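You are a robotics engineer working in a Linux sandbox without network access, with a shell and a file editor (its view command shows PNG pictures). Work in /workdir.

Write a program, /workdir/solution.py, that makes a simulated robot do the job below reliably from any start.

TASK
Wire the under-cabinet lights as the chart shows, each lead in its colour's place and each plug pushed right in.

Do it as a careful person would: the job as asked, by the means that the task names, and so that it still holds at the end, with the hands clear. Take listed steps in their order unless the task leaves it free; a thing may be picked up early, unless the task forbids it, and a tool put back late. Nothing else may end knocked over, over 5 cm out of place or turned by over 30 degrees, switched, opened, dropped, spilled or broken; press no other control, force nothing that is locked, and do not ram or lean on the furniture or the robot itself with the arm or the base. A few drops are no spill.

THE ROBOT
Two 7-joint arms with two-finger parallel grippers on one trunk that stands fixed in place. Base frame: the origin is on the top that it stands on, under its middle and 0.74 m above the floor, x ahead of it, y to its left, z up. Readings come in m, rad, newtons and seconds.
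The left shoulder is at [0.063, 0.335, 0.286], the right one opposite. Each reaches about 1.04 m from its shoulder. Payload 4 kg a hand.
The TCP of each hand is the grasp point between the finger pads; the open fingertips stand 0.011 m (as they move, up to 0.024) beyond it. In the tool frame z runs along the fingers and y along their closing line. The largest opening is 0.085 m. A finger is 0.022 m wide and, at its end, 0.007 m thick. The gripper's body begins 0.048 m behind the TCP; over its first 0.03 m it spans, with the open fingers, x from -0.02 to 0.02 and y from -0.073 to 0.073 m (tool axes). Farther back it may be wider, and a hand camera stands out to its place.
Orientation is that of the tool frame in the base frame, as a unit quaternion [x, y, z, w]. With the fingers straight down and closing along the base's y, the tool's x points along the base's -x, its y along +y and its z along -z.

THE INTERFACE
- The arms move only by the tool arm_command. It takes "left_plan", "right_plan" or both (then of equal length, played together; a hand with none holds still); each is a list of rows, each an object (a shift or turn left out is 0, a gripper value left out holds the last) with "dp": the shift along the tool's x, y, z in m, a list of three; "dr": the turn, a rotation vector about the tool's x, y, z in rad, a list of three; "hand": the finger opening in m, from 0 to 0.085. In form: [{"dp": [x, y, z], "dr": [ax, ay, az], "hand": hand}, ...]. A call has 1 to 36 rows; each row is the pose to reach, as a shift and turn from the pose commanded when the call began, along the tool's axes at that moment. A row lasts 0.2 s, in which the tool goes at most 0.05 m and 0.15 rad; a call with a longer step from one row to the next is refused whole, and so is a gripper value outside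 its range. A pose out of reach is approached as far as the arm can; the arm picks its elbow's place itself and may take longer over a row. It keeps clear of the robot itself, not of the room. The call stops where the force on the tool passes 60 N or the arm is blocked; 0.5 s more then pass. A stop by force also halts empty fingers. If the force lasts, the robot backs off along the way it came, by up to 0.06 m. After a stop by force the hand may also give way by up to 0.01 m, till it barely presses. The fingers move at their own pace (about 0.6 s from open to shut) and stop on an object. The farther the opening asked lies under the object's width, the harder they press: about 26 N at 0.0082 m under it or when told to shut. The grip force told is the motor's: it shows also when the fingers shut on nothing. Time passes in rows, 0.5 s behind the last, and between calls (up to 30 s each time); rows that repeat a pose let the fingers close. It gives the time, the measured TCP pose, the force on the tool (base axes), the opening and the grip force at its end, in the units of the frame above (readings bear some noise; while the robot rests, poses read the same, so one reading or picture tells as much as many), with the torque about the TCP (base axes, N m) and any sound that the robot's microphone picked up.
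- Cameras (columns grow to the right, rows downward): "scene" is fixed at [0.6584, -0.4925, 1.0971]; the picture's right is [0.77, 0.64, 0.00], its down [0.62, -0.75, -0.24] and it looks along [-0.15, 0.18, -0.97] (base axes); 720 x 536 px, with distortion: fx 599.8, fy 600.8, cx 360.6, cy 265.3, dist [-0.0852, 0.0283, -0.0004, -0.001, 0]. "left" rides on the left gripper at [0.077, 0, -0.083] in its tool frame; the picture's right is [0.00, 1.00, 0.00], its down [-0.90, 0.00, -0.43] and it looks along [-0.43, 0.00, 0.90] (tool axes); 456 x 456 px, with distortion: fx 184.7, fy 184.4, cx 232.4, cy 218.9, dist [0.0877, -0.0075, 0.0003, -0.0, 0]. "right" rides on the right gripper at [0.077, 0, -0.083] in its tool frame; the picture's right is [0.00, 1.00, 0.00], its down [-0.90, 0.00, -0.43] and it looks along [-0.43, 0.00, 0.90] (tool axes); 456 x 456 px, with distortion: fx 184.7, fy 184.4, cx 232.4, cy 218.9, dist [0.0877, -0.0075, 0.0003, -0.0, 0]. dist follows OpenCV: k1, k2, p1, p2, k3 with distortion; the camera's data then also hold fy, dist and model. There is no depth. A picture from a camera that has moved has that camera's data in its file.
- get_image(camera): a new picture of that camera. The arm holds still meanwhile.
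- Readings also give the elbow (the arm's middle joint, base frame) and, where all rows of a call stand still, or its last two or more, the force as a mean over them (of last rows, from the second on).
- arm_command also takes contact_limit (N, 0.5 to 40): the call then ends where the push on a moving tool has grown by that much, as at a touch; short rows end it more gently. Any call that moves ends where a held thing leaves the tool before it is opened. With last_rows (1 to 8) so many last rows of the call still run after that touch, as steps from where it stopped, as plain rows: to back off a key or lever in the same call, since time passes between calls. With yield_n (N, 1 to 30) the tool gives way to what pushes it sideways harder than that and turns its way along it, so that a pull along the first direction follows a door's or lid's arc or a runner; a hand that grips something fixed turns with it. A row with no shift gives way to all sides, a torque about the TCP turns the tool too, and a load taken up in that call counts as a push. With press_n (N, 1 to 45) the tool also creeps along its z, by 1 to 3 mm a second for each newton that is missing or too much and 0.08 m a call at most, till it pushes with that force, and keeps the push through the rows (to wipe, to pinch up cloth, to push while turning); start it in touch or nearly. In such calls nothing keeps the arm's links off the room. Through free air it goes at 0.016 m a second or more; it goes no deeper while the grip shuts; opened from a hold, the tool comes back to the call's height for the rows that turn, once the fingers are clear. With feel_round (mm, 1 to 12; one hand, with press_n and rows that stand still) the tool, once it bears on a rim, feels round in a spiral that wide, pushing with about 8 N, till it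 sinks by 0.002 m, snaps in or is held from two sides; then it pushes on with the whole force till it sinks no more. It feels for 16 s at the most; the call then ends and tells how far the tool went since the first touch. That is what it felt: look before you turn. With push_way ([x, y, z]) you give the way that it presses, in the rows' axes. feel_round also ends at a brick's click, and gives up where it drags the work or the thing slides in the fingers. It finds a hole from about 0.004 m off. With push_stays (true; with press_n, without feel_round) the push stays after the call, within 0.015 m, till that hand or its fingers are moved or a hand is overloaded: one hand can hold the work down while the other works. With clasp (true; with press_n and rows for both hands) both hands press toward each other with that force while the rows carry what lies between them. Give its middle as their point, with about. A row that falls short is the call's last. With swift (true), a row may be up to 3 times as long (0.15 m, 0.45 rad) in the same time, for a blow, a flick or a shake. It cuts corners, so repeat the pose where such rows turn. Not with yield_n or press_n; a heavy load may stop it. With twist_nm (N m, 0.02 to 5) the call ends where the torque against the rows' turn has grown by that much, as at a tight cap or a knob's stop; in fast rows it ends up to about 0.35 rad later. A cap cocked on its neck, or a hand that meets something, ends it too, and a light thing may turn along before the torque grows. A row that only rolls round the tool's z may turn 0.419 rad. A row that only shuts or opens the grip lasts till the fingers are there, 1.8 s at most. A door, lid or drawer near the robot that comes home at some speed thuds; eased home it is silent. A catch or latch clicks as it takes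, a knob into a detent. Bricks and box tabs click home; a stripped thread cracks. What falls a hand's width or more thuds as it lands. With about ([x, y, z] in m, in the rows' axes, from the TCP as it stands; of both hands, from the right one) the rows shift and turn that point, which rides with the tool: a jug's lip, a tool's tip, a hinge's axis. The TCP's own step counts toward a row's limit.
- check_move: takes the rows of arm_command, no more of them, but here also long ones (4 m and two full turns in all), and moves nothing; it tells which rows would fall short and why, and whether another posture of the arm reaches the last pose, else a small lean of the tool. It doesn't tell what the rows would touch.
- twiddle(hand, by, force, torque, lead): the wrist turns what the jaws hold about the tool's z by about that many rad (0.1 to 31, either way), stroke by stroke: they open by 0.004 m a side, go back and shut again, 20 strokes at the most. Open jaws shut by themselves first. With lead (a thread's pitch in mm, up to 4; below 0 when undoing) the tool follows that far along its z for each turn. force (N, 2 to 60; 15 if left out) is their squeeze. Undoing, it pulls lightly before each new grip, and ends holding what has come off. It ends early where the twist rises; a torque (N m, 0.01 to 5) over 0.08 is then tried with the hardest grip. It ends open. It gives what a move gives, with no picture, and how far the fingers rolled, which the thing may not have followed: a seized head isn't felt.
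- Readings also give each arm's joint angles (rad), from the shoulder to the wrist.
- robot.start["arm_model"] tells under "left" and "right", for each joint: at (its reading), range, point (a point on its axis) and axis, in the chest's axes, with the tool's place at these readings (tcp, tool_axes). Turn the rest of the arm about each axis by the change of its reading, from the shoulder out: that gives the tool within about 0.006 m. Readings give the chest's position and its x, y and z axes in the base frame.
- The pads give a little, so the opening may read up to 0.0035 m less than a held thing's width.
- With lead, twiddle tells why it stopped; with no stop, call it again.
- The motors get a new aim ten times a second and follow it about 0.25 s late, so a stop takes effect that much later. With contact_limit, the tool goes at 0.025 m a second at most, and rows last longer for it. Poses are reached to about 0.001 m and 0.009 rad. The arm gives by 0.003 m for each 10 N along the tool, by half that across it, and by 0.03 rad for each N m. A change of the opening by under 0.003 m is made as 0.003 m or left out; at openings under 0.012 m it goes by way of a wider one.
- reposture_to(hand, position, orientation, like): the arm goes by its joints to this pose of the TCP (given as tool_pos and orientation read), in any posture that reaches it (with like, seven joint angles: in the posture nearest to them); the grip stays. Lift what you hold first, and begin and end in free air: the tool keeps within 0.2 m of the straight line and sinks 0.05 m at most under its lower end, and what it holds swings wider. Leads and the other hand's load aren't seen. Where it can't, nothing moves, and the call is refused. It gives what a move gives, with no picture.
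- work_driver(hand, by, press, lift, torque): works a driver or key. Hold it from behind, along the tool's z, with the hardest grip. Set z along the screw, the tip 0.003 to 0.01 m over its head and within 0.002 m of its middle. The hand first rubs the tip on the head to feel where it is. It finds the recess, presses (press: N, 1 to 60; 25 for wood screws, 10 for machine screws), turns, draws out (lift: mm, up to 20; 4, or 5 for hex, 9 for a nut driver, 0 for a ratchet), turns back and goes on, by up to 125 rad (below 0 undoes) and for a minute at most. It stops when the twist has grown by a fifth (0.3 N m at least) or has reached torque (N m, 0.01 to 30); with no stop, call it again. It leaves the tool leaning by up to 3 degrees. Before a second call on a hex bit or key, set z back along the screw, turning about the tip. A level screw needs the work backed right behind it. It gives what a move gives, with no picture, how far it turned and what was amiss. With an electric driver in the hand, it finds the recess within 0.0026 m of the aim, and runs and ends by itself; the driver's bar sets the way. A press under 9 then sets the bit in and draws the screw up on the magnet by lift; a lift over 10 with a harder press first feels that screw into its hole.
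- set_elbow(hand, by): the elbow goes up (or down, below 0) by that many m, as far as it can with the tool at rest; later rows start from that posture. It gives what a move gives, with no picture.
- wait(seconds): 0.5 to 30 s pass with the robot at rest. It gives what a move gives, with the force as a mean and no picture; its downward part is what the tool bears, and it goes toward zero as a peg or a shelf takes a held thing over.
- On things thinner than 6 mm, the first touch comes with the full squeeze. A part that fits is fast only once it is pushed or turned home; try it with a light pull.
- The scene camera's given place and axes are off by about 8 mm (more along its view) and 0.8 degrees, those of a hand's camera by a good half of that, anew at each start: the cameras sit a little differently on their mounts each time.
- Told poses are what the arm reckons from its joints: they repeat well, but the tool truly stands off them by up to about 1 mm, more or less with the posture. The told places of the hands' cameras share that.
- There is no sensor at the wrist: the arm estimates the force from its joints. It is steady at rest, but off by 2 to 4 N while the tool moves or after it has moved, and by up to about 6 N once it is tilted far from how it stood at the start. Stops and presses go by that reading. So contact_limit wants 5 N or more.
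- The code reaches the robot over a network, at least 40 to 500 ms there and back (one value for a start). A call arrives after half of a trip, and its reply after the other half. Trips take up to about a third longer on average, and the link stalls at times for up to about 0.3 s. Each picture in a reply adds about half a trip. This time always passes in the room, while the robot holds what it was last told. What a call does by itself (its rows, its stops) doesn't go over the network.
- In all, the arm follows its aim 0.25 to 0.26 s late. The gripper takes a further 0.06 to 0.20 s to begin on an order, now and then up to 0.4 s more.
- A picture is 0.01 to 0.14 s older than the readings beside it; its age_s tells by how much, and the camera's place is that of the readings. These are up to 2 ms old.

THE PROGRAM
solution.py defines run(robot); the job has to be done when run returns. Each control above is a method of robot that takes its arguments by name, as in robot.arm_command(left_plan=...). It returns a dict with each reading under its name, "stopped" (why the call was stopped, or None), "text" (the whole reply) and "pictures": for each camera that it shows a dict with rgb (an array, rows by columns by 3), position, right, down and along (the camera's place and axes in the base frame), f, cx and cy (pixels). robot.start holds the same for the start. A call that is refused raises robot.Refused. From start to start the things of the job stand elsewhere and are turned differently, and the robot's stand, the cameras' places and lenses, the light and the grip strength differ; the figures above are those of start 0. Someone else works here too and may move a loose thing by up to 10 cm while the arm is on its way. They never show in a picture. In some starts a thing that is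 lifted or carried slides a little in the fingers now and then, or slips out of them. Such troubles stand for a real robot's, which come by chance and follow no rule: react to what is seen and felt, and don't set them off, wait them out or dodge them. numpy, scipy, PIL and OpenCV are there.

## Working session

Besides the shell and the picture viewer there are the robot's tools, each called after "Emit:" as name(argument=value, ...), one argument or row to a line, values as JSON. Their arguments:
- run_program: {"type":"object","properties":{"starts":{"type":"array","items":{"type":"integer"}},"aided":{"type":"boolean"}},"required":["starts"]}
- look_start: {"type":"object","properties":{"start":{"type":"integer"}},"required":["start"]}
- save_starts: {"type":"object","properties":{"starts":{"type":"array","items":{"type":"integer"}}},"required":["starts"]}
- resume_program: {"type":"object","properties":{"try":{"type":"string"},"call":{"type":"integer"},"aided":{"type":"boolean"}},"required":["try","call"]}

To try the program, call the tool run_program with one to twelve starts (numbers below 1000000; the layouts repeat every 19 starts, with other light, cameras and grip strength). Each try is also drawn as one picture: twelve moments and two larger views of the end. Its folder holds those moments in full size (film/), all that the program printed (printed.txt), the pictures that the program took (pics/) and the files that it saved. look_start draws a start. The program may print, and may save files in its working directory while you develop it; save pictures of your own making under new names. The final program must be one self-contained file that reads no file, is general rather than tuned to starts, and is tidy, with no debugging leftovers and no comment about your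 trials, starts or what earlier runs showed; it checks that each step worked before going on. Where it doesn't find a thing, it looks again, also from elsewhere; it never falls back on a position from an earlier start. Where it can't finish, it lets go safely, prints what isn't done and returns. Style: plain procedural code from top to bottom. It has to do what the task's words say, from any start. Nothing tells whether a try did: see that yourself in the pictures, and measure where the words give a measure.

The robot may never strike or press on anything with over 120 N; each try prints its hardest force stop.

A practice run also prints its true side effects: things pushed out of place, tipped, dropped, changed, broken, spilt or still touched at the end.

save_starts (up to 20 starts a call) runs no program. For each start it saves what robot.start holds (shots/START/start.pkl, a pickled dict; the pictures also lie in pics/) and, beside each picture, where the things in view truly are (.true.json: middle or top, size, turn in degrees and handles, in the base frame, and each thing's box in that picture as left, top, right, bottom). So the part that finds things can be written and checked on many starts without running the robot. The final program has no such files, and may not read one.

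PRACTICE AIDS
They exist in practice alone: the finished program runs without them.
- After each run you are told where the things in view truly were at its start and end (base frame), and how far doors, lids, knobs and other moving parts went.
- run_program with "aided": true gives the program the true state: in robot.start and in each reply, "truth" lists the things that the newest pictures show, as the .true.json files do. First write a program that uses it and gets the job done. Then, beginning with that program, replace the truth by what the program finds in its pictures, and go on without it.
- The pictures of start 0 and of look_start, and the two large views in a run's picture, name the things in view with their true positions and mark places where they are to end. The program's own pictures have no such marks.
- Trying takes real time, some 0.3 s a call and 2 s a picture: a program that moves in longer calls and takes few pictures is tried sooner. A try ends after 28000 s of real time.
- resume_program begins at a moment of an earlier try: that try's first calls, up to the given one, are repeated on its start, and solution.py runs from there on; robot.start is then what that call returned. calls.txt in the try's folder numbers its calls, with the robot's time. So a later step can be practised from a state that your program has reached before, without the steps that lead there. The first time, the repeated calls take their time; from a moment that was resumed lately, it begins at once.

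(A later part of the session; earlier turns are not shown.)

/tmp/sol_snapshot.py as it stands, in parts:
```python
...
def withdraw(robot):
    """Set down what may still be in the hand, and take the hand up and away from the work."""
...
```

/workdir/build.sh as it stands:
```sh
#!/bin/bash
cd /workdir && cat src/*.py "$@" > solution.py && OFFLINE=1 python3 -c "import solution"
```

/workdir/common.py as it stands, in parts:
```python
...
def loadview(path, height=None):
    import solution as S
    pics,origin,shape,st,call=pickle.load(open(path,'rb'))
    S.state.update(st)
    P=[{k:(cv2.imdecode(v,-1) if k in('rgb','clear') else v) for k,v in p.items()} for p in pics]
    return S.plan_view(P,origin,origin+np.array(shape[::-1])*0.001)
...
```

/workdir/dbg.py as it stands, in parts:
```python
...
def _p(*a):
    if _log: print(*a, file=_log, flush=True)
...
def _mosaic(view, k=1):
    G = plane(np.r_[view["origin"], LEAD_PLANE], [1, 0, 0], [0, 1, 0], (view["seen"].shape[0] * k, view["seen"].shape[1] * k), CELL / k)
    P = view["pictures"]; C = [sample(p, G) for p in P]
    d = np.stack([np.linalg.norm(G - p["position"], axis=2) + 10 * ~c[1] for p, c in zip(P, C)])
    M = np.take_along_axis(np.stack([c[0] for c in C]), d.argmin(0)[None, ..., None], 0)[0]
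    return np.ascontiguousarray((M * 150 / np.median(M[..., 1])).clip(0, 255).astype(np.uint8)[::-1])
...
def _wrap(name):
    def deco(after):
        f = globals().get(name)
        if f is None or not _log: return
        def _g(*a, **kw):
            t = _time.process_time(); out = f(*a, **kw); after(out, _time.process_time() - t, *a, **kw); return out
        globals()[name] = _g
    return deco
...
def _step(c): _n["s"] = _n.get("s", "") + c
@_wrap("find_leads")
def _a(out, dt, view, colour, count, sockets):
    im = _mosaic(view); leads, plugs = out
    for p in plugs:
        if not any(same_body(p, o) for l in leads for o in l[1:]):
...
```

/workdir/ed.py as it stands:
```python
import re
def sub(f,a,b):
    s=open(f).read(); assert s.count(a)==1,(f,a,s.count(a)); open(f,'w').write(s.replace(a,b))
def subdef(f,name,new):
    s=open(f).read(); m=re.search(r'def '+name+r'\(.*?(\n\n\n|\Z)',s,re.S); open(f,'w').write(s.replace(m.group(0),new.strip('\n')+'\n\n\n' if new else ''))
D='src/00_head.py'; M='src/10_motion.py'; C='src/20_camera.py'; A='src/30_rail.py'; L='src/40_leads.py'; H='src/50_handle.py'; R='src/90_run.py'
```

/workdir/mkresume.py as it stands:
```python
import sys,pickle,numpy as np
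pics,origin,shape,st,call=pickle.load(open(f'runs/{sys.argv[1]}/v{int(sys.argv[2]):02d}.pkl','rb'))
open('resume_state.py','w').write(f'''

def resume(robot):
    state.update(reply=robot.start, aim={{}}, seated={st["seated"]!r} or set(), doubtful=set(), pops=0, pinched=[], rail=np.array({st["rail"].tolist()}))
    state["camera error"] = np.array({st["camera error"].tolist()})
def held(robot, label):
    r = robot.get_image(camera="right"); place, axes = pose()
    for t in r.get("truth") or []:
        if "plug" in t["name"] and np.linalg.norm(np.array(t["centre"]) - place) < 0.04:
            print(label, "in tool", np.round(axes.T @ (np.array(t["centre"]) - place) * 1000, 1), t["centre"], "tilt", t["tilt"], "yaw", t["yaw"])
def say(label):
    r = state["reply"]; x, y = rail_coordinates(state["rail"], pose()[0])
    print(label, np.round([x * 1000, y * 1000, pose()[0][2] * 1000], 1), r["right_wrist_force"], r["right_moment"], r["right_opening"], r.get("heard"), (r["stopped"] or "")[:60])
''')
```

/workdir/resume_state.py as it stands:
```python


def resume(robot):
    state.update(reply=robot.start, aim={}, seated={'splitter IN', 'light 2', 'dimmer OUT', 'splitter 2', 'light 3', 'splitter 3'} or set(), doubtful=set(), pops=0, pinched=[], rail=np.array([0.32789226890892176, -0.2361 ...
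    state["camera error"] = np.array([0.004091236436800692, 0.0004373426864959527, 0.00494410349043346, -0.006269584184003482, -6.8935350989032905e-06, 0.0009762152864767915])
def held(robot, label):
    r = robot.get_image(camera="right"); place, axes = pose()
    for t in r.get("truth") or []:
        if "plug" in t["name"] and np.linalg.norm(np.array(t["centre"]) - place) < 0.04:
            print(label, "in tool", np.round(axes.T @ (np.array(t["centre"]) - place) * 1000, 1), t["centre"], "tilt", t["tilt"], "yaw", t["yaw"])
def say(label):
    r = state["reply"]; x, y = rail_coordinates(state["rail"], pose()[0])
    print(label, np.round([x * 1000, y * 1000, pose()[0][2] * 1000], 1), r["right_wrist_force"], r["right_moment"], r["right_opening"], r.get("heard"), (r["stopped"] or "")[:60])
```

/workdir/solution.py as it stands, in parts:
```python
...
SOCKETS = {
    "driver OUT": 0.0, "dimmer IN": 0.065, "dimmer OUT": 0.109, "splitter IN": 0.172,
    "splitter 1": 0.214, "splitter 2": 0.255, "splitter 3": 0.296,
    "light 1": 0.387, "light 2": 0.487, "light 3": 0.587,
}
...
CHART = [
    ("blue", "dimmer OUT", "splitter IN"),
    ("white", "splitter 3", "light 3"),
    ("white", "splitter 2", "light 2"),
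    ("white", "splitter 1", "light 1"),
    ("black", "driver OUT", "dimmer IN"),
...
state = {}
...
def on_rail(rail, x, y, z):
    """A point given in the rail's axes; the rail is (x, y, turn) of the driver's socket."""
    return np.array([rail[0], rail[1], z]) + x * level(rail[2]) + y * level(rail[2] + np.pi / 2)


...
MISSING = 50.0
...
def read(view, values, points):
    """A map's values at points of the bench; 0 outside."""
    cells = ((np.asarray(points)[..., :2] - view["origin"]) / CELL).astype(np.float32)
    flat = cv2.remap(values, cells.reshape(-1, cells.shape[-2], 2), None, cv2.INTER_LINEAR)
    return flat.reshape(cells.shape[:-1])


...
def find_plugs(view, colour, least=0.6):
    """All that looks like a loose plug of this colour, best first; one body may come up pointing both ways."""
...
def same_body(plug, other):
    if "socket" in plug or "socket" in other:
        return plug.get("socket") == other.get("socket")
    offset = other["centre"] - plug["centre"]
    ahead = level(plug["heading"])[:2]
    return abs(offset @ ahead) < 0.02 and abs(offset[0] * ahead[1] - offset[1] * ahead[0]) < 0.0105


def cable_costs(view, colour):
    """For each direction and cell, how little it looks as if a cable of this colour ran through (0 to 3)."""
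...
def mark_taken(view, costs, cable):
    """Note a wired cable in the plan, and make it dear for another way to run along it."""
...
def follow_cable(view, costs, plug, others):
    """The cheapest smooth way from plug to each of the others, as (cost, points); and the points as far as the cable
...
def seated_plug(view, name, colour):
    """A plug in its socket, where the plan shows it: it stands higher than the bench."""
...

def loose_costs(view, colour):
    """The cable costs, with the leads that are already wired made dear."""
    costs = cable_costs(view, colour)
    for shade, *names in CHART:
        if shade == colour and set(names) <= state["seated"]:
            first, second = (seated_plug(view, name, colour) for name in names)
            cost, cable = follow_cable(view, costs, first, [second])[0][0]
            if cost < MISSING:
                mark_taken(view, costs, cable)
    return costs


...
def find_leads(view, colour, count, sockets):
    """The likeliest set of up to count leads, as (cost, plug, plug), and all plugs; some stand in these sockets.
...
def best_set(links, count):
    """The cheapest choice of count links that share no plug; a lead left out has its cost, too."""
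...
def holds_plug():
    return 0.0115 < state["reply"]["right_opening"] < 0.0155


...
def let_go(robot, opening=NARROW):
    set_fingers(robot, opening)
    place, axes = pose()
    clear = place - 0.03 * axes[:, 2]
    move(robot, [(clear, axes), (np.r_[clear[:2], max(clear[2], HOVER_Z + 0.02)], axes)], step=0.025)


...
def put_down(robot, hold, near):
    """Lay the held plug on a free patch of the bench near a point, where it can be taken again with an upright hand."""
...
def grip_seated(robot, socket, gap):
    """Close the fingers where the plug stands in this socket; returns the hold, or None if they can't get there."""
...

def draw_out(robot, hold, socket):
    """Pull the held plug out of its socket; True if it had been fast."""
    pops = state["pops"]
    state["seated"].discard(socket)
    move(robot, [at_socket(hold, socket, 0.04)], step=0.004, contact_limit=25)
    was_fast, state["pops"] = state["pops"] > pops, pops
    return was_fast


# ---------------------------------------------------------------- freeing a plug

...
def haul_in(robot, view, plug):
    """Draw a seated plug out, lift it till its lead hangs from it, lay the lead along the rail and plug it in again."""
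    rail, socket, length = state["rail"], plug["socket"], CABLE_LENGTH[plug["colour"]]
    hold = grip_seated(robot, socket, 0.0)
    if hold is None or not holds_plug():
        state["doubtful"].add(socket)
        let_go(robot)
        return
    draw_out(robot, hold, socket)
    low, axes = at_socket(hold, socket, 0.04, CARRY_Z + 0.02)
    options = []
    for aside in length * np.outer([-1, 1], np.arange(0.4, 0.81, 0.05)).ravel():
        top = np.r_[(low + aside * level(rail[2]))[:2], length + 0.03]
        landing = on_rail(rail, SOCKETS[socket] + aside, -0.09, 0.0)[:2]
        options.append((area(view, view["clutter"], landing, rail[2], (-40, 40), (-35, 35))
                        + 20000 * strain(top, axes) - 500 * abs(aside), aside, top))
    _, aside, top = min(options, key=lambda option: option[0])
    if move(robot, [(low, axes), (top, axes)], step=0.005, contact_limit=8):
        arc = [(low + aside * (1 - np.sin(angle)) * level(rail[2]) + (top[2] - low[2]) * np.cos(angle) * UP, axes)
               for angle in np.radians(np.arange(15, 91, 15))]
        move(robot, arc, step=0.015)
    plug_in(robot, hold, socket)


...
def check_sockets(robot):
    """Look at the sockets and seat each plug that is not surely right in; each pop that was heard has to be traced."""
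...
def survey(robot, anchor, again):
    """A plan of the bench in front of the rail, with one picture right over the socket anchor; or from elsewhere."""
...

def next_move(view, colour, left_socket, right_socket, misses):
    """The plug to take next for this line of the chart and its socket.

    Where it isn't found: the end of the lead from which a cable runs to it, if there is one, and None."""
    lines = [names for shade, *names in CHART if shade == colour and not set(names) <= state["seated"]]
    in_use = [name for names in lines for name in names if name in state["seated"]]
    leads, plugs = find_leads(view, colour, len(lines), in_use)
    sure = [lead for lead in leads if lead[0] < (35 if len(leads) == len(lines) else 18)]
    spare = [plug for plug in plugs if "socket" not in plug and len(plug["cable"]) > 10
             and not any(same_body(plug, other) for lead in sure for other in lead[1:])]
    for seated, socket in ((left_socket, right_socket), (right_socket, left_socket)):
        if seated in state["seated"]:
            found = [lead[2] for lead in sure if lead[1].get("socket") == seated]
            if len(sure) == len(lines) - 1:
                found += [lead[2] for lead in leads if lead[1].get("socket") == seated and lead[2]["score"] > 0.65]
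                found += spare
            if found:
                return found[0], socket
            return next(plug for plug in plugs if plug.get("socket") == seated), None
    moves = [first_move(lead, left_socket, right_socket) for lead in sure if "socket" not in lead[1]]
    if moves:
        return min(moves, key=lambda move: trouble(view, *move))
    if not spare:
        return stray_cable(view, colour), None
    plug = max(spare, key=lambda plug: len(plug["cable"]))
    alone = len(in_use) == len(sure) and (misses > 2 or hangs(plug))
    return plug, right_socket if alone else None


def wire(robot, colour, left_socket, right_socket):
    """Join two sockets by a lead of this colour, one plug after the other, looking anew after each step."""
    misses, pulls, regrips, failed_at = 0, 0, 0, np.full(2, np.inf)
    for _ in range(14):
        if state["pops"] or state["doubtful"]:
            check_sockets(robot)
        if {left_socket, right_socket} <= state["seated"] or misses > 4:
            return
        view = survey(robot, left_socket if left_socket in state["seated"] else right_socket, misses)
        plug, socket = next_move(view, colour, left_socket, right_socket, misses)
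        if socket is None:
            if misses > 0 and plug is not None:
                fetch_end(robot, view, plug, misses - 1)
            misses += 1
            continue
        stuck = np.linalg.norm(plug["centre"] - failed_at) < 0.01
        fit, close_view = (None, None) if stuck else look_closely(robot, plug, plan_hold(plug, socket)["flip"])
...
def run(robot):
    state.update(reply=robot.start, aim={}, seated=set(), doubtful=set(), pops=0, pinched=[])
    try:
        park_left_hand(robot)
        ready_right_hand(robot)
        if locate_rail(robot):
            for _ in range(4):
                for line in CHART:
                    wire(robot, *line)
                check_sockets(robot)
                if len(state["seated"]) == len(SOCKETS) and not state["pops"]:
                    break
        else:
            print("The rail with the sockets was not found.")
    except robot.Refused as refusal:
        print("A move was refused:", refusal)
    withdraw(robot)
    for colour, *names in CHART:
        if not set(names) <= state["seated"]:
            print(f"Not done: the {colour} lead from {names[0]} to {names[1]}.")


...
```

View /workdir/v/a.png

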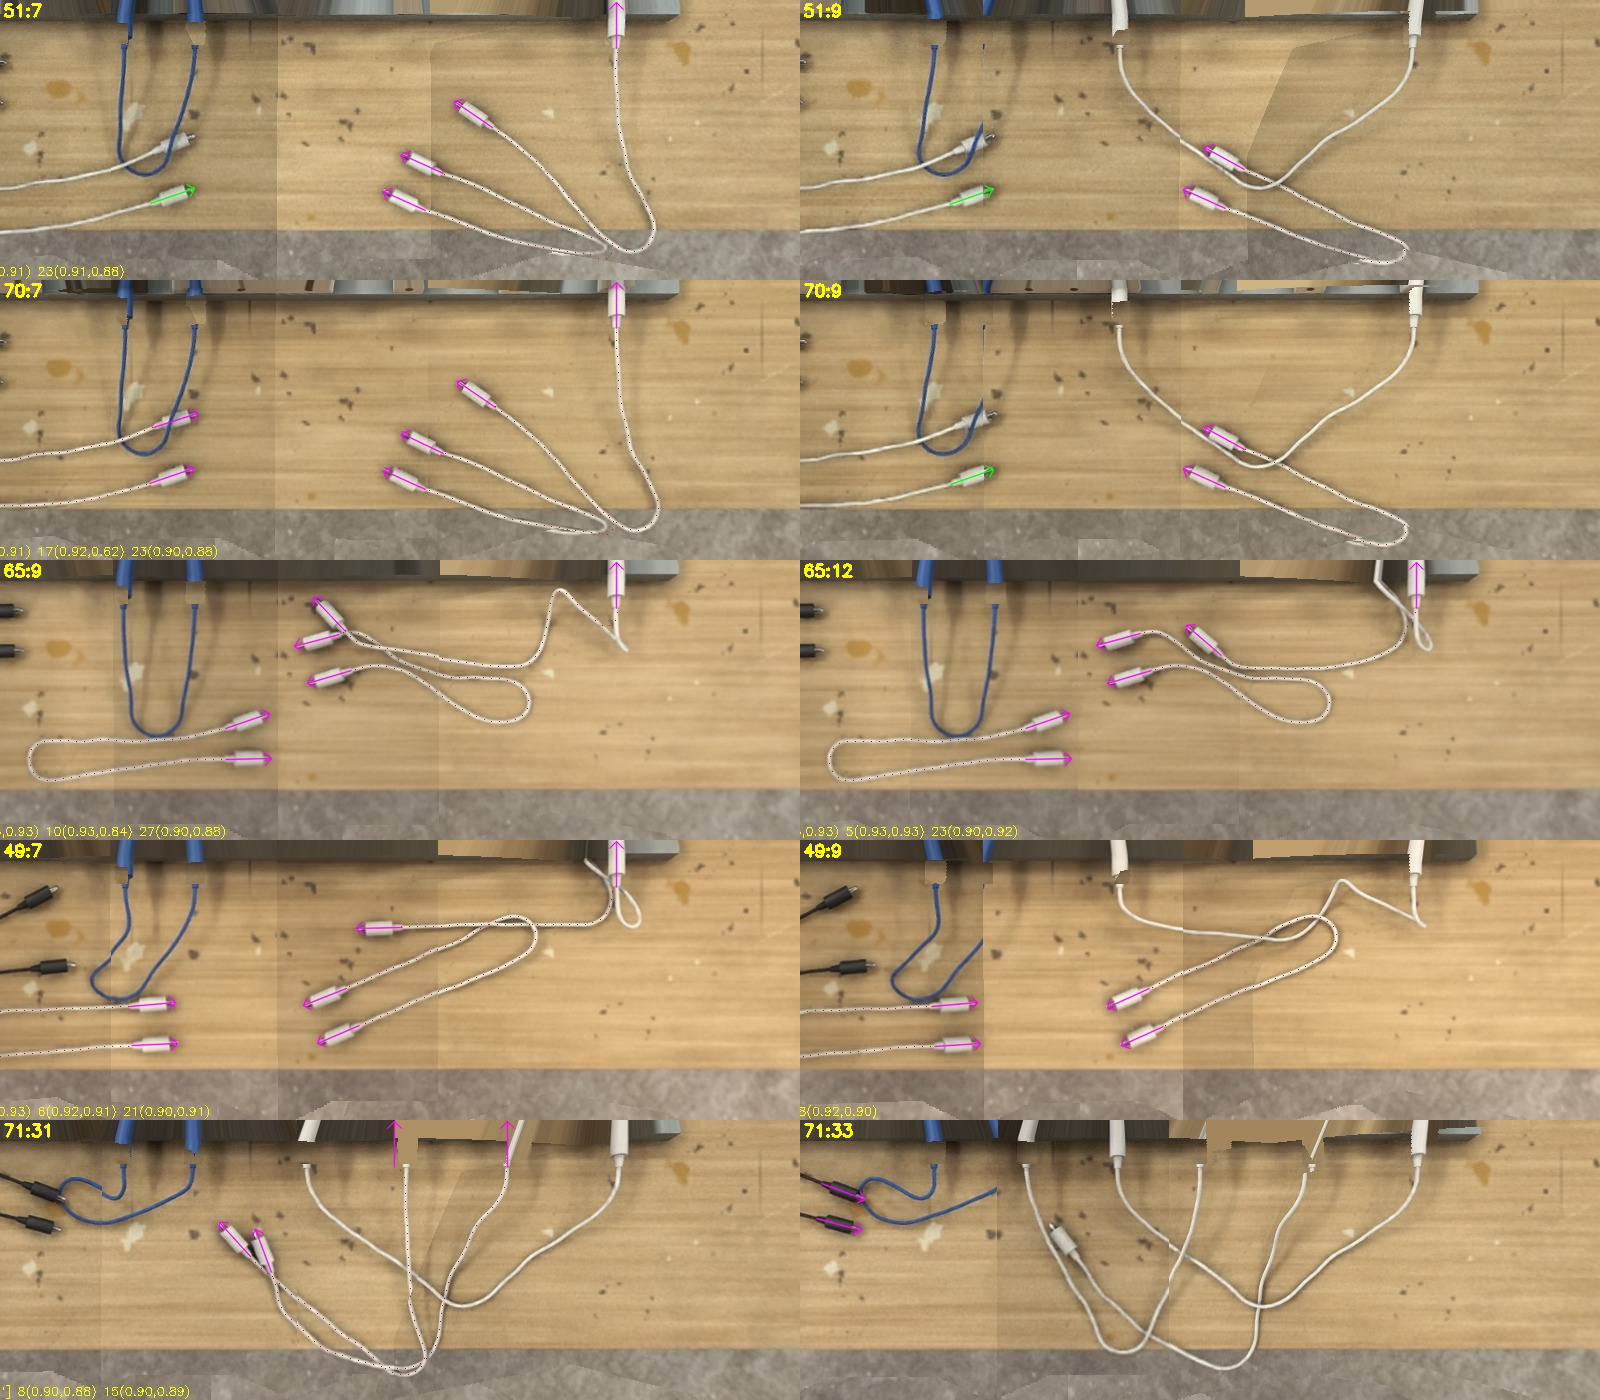

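```bash
cd /workdir && python3 - <<'E'
from ed import *
subdef(L,'loose_costs','''def loose_costs(view, colour, sockets=()):
    """The cable costs, with the leads that are already wired made dear, but for those in these sockets."""
    costs = cable_costs(view, colour)
    for shade, *names in CHART:
        if shade == colour and set(names) <= state["seated"] - set(sockets):
            first, second = (seated_plug(view, name, colour) for name in names)
            cost, cable = follow_cable(view, costs, first, [second])[0][0]
            if cost < MISSING:
                mark_taken(view, costs, cable)
    return costs
''')
subdef(L,'find_leads','''def find_links(view, colour, sockets):
    """All that may be a lead, as (cost, plug, plug), cheapest first; and all plugs, loose or in these sockets.

    A plug's "cable" holds the points of its cable, from the plug on."""
    plugs = [seated_plug(view, name, colour) for name in sockets] + find_plugs(view, colour)[:16]
    costs = loose_costs(view, colour, sockets)
    links = []
    for index, plug in enumerate(plugs):
        if plug["reversed"] or plug["score"] < 0.7:
            continue
        others = [other for other in plugs[index + 1:] if not same_body(plug, other)]
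        ways, plug["cable"] = follow_cable(view, costs, plug, others)
        links += [(cost + 40 * (1.8 - plug["score"] - other["score"]),
                   dict(plug, cable=cable), dict(other, cable=cable[::-1]))
                  for other, (cost, cable) in zip(others, ways)]
    links = sorted((link for link in links if link[0] < MISSING), key=lambda link: link[0])
    return links, [plug for plug in plugs if "cable" in plug]


def sockets_of(link):
    return {plug["socket"] for plug in link[1:] if "socket" in plug}
''')
sub(R,'''def next_move(view''','''def open_lines(colour):
    """How many lines of this colour are still to be wired, and those of their sockets that have a plug."""
    lines = [names for shade, *names in CHART if shade == colour and not set(names) <= state["seated"]]
    return len(lines), [name for names in lines for name in names if name in state["seated"]]


def next_move(view''')
sub(R,'''    lines = [names for shade, *names in CHART if shade == colour and not set(names) <= state["seated"]]
    in_use = [name for names in lines for name in names if name in state["seated"]]
    leads, plugs = find_leads(view, colour, len(lines), in_use)
    sure = [lead for lead in leads if lead[0] < (35 if len(leads) == len(lines) else 18)]
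''','''    count, in_use = open_lines(colour)
    links, plugs = find_links(view, colour, in_use)
    leads = best_set([link for link in links if len(sockets_of(link)) < 2], count)[1]
    sure = [lead for lead in leads if lead[0] < (35 if len(leads) == count else 18)]
''')
sub(R,'if len(sure) == len(lines) - 1:','if len(sure) == count - 1:')
sub(R,'''def wire(robot''','''def doubt(view, colour, names):
    """How much better the cables are explained if those from these two sockets do not run to each other."""
    count, in_use = open_lines(colour)
    links, _ = find_links(view, colour, names + in_use)
    joined = (best_set([link for link in links if sockets_of(link) == set(names)], 1)[0]
              + best_set([link for link in links if not sockets_of(link) & set(names)], count)[0])
    return joined - best_set([link for link in links if sockets_of(link) != set(names)], count + 1)[0]


def mixed_up(robot, colour, names):
    """Whether the plugs in these two sockets plainly belong to two leads, as they may where cables ran together."""
    if open_lines(colour)[0] == 0 or state["mix-ups"] > 2:
        return False
    mixed = doubt(survey(robot, names[0], 0), colour, names) > 12
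    state["mix-ups"] += mixed
    return mixed


def wire(robot''')
sub(R,'''    for _ in range(14):
        if state["pops"] or state["doubtful"]:
            check_sockets(robot)
        if {left_socket, right_socket} <= state["seated"] or misses > 4:
            return
''','''    for step in range(16):
        if state["pops"] or state["doubtful"]:
            check_sockets(robot)
        if {left_socket, right_socket} <= state["seated"]:
            if step == 0 or not mixed_up(robot, colour, [left_socket, right_socket]):
                return
            unplug(robot, left_socket)
        if misses > 4:
            return
''')
sub(R,'pops=0, pinched=[])','pops=0, pinched=[], mix_ups=0)')
s=open(R).read().replace('state["mix-ups"]','state["mix_ups"]'); open(R,'w').write(s)
sub(H,'''def draw_out(robot, hold, socket):
    """Pull the held plug out of its socket; True if it had been fast."""''','''def draw_out(robot, hold, socket):
    """Pull the held plug out of its socket; True if it had been fast."""''')
sub(H,'''# ---------------------------------------------------------------- freeing a plug''','''def take_out(robot, socket):
    """Grip the plug in this socket and draw it out; returns the hold, or None if the fingers don't find it."""
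    hold = grip_seated(robot, socket, 0.0)
    if hold is None or not holds_plug():
        state["doubtful"].add(socket)
        let_go(robot)
        return None
    draw_out(robot, hold, socket)
    return hold


def unplug(robot, socket):
    hold = take_out(robot, socket)
    if hold:
        put_down(robot, hold, on_rail(state["rail"], SOCKETS[socket], -0.09, 0.0))


# ---------------------------------------------------------------- freeing a plug''')
sub(H,'''    hold = grip_seated(robot, socket, 0.0)
    if hold is None or not holds_plug():
        state["doubtful"].add(socket)
        let_go(robot)
        return
    draw_out(robot, hold, socket)
    low, axes''','''    hold = take_out(robot, socket)
    if hold is None:
        return
    low, axes''')
sub('dbg.py','''@_wrap("find_leads")
def _a(out, dt, view, colour, count, sockets):
    im = _mosaic(view); leads, plugs = out
''','''@_wrap("doubt")
def _a(out, dt, view, colour, names): _p("DOUBT", names, round(out, 1)); _step("M" if out > 12 else "")
@_wrap("find_links")
def _a(out, dt, view, colour, sockets):
    im = _mosaic(view); links, plugs = out; count = open_lines(colour)[0]
    count += len(sockets) > len(open_lines(colour)[1]); leads = best_set(links, count)[1]
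''')
sub('mkresume.py','pinched=[],','pinched=[], mix_ups=0,')
E
./build.sh dbg.py
cat > t_doubt.py <<'E'
from common import *
import solution as S, sys
for d in sorted(glob.glob(f'runs/{int(sys.argv[1]):03d}_*')):
    out=[]; last=None; done=set()
    for l in open(d+'/log.txt'):
        m=re.match(r"PUSH (splitter \d) True",l)
        if m: last=m[1]
        m=re.match(r"LEADS (\d+) ",l)
        if m and last:
            v=loadview(f'{d}/v{int(m[1]):02d}.pkl'); names=[last,'light '+last[-1]]; last=None
            if set(names)<=S.state['seated'] and S.open_lines('white')[0]: out.append(f"{m[1]}:{S.doubt(v,'white',names):.0f}")
    print(d[5:],*out,flush=True)
E
(python3 t_doubt.py 18 > /tmp/m18.txt &  python3 t_doubt.py 25 > /tmp/m25.txt; wait); cat /tmp/m18.txt /tmp/m25.txt
```

```text
018_start38 9:-9 13:-39
018_start39 9:-18 13:-39
018_start40 9:-10 13:-39
018_start42 9:-31 13:-39
018_start43 9:-30 13:-25
018_start45 9:-5 13:-39
018_start47 9:-24 13:-40
018_start48 9:-29 13:-38
018_start49 9:-19 13:-30
018_start51 9:-26 13:-39
018_start52 9:-20 16:-40
018_start54 9:-25 20:-39
025_start58 9:-17 13:-39
025_start60 15:-30 19:-38
025_start63 9:-28 13:-40
025_start64 13:-5 17:-40
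025_start65 14:-17 22:-26 29:-7
025_start68 9:-18 13:-27
025_start69 11:-41 15:-9 24:-36
025_start70 9:-29 13:-38
025_start71 9:-11 13:-33 33:-41
025_start72 13:-31 17:-39
025_start74 9:-33 16:-39
025_start75 9:-15 13:-40
```

```bash
cd /workdir && grep -n -B9 "^LEADS 7 " runs/025_start70/log.txt | cut -c1-110 && python3 mkresume.py 025_start70 7 && cat > exp6.py <<'E'
_true_next = next_move
_once = []
def next_move(view, colour, left_socket, right_socket, misses):
    if not _once:
        _once.append(1)
        links, plugs = find_links(view, colour, [right_socket])
        leads = best_set(links, 3)[1]
        other = max((l for l in leads if "socket" not in l[1]), key=lambda l: l[1]["centre"][0])
        return max(other[1:], key=lambda p: p["centre"][1]), left_socket
    return _true_next(view, colour, left_socket, right_socket, misses)
def _run(robot):
    resume(robot)
    for line in CHART:
        if line[0] == "white": wire(robot, *line)
    check_sockets(robot)
    withdraw(robot)
    print(len(state["seated"]))
E
./build.sh dbg.py resume_state.py exp6.py && OFFLINE=1 python3 -c "import solution"
```

```text
64-  #75 t=156 push_in [858.4, -197.8, 49.0] F [1.7, 0.7, 0.0] o 0.0137 31.6 q3 0.555 the right tool went sinc
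65-PUSH light 3 True [865.9, -185.7, 31.0]
66-  #76 t=157 let_go [858.4, -197.8, 49.2] F [1.0, 0.5, 0.6] o 0.0244 0.0 q3 0.555
67-  #77 t=158 let_go [847.0, -195.2, 109.5] F [-0.2, 1.8, -1.0] o 0.0244 0.0 q3 0.56
68-  #78 t=163 survey [817.0, -330.5, 158.6] F [0.8, 1.8, 0.1] o 0.0244 0.1 q3 -0.028
69-  #79 t=164 survey [811.0, -357.3, 168.4] F [1.1, 1.1, -0.4] o 0.0244 0.0 q3 -0.152
70-  #81 t=166 survey [644.7, -358.2, 177.9] F [-0.1, 0.0, 0.0] o 0.0244 0.1 q3 -0.131
71-  #83 t=169 survey [424.7, -357.4, 177.6] F [1.5, -0.7, -0.3] o 0.0244 0.1 q3 -0.183
72-  #85 t=170 survey [287.2, -357.5, 175.9] F [-0.7, -1.2, 0.0] o 0.0244 0.1 q3 -0.188
73:LEADS 7 white 3 ['light 3'] 7(0.90,0.91) 17(0.92,0.62) 23(0.90,0.88) 8.3s
```

Emit:
resume_program(
  try="025_start70",
  call=77,
)

```text
start 70: the program ran to its end; ended at 578 s after 180 calls; force stops 0; side effects: none; picture: runs/026_start70/film.png
truly, at the start (base frame, m): black lead middle [0.152, -0.239, 0.003]; black plug middle [0.238, -0.266, 0.007], turned 98.0 degrees; black plug middle [0.242, -0.227, 0.007], turned -101.0 degrees; blue lead middle [0.446, -0.298, 0.003]; blue plug middle [0.532, -0.269, 0.007], turned 134.0 degrees; blue plug middle [0.511, -0.235, 0.007], turned -80.0 degrees; white lead middle [0.769, -0.254, 0.002]; white plug middle [0.645, -0.268, 0.007], turned 91.0 degrees; white plug middle [0.646, -0.228, 0.007], turned -97.0 degrees; white lead middle [0.313, -0.32, 0.003]; white plug middle [0.436, -0.346, 0.007], turned 93.0 degrees; white plug middle [0.438, -0.306, 0.007], turned -6.0 degrees; white lead middle [0.784, -0.396, -0.005]; white plug middle [0.662, -0.365, 0.007], turned 64.0 degrees; white plug middle [0.68, -0.329, 0.007], turned 64.0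 degrees; wiring chart middle [0.497, 0.031, 0.133], turned 1.0 degrees
truly, at the end (base frame, m): black lead middle [0.152, -0.239, 0.003]; black plug middle [0.238, -0.266, 0.007], turned 98.0 degrees; black plug middle [0.242, -0.227, 0.007], turned -101.0 degrees; blue lead middle [0.417, -0.286, 0.017]; blue plug middle [0.45, -0.198, 0.031], turned 139.0 degrees; blue plug middle [0.387, -0.198, 0.031], turned 18.0 degrees; white lead middle [0.719, -0.293, 0.014]; white plug middle [0.573, -0.198, 0.031], turned 2.0 degrees; white plug middle [0.865, -0.199, 0.031], turned -4.0 degrees; white lead middle [0.579, -0.315, 0.015]; white plug middle [0.665, -0.198, 0.032], turned 157.0 degrees; white plug middle [0.492, -0.199, 0.032], turned 170.0 degrees; white lead middle [0.652, -0.307, 0.014]; white plug middle [0.533, -0.199, 0.032], turned -9.0 degrees; white plug middle [0.765, -0.199, 0.032], turned -5.0 degrees; leaflet middle [0.54, 0.271, 0.133], turned 180.0 degrees
8
STEPS +MvR++++R+|
```

```bash
cd /workdir && grep DOUBT runs/026_start70/log.txt; ./build.sh dbg.py && OFFLINE=1 python3 -c "import solution" && rm -rf src_v5 && cp -r src src_v5
```

```text
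DOUBT ['splitter 3', 'light 3'] 63.6
DOUBT ['splitter 3', 'light 3'] -25.1
DOUBT ['splitter 2', 'light 2'] -41.9
```

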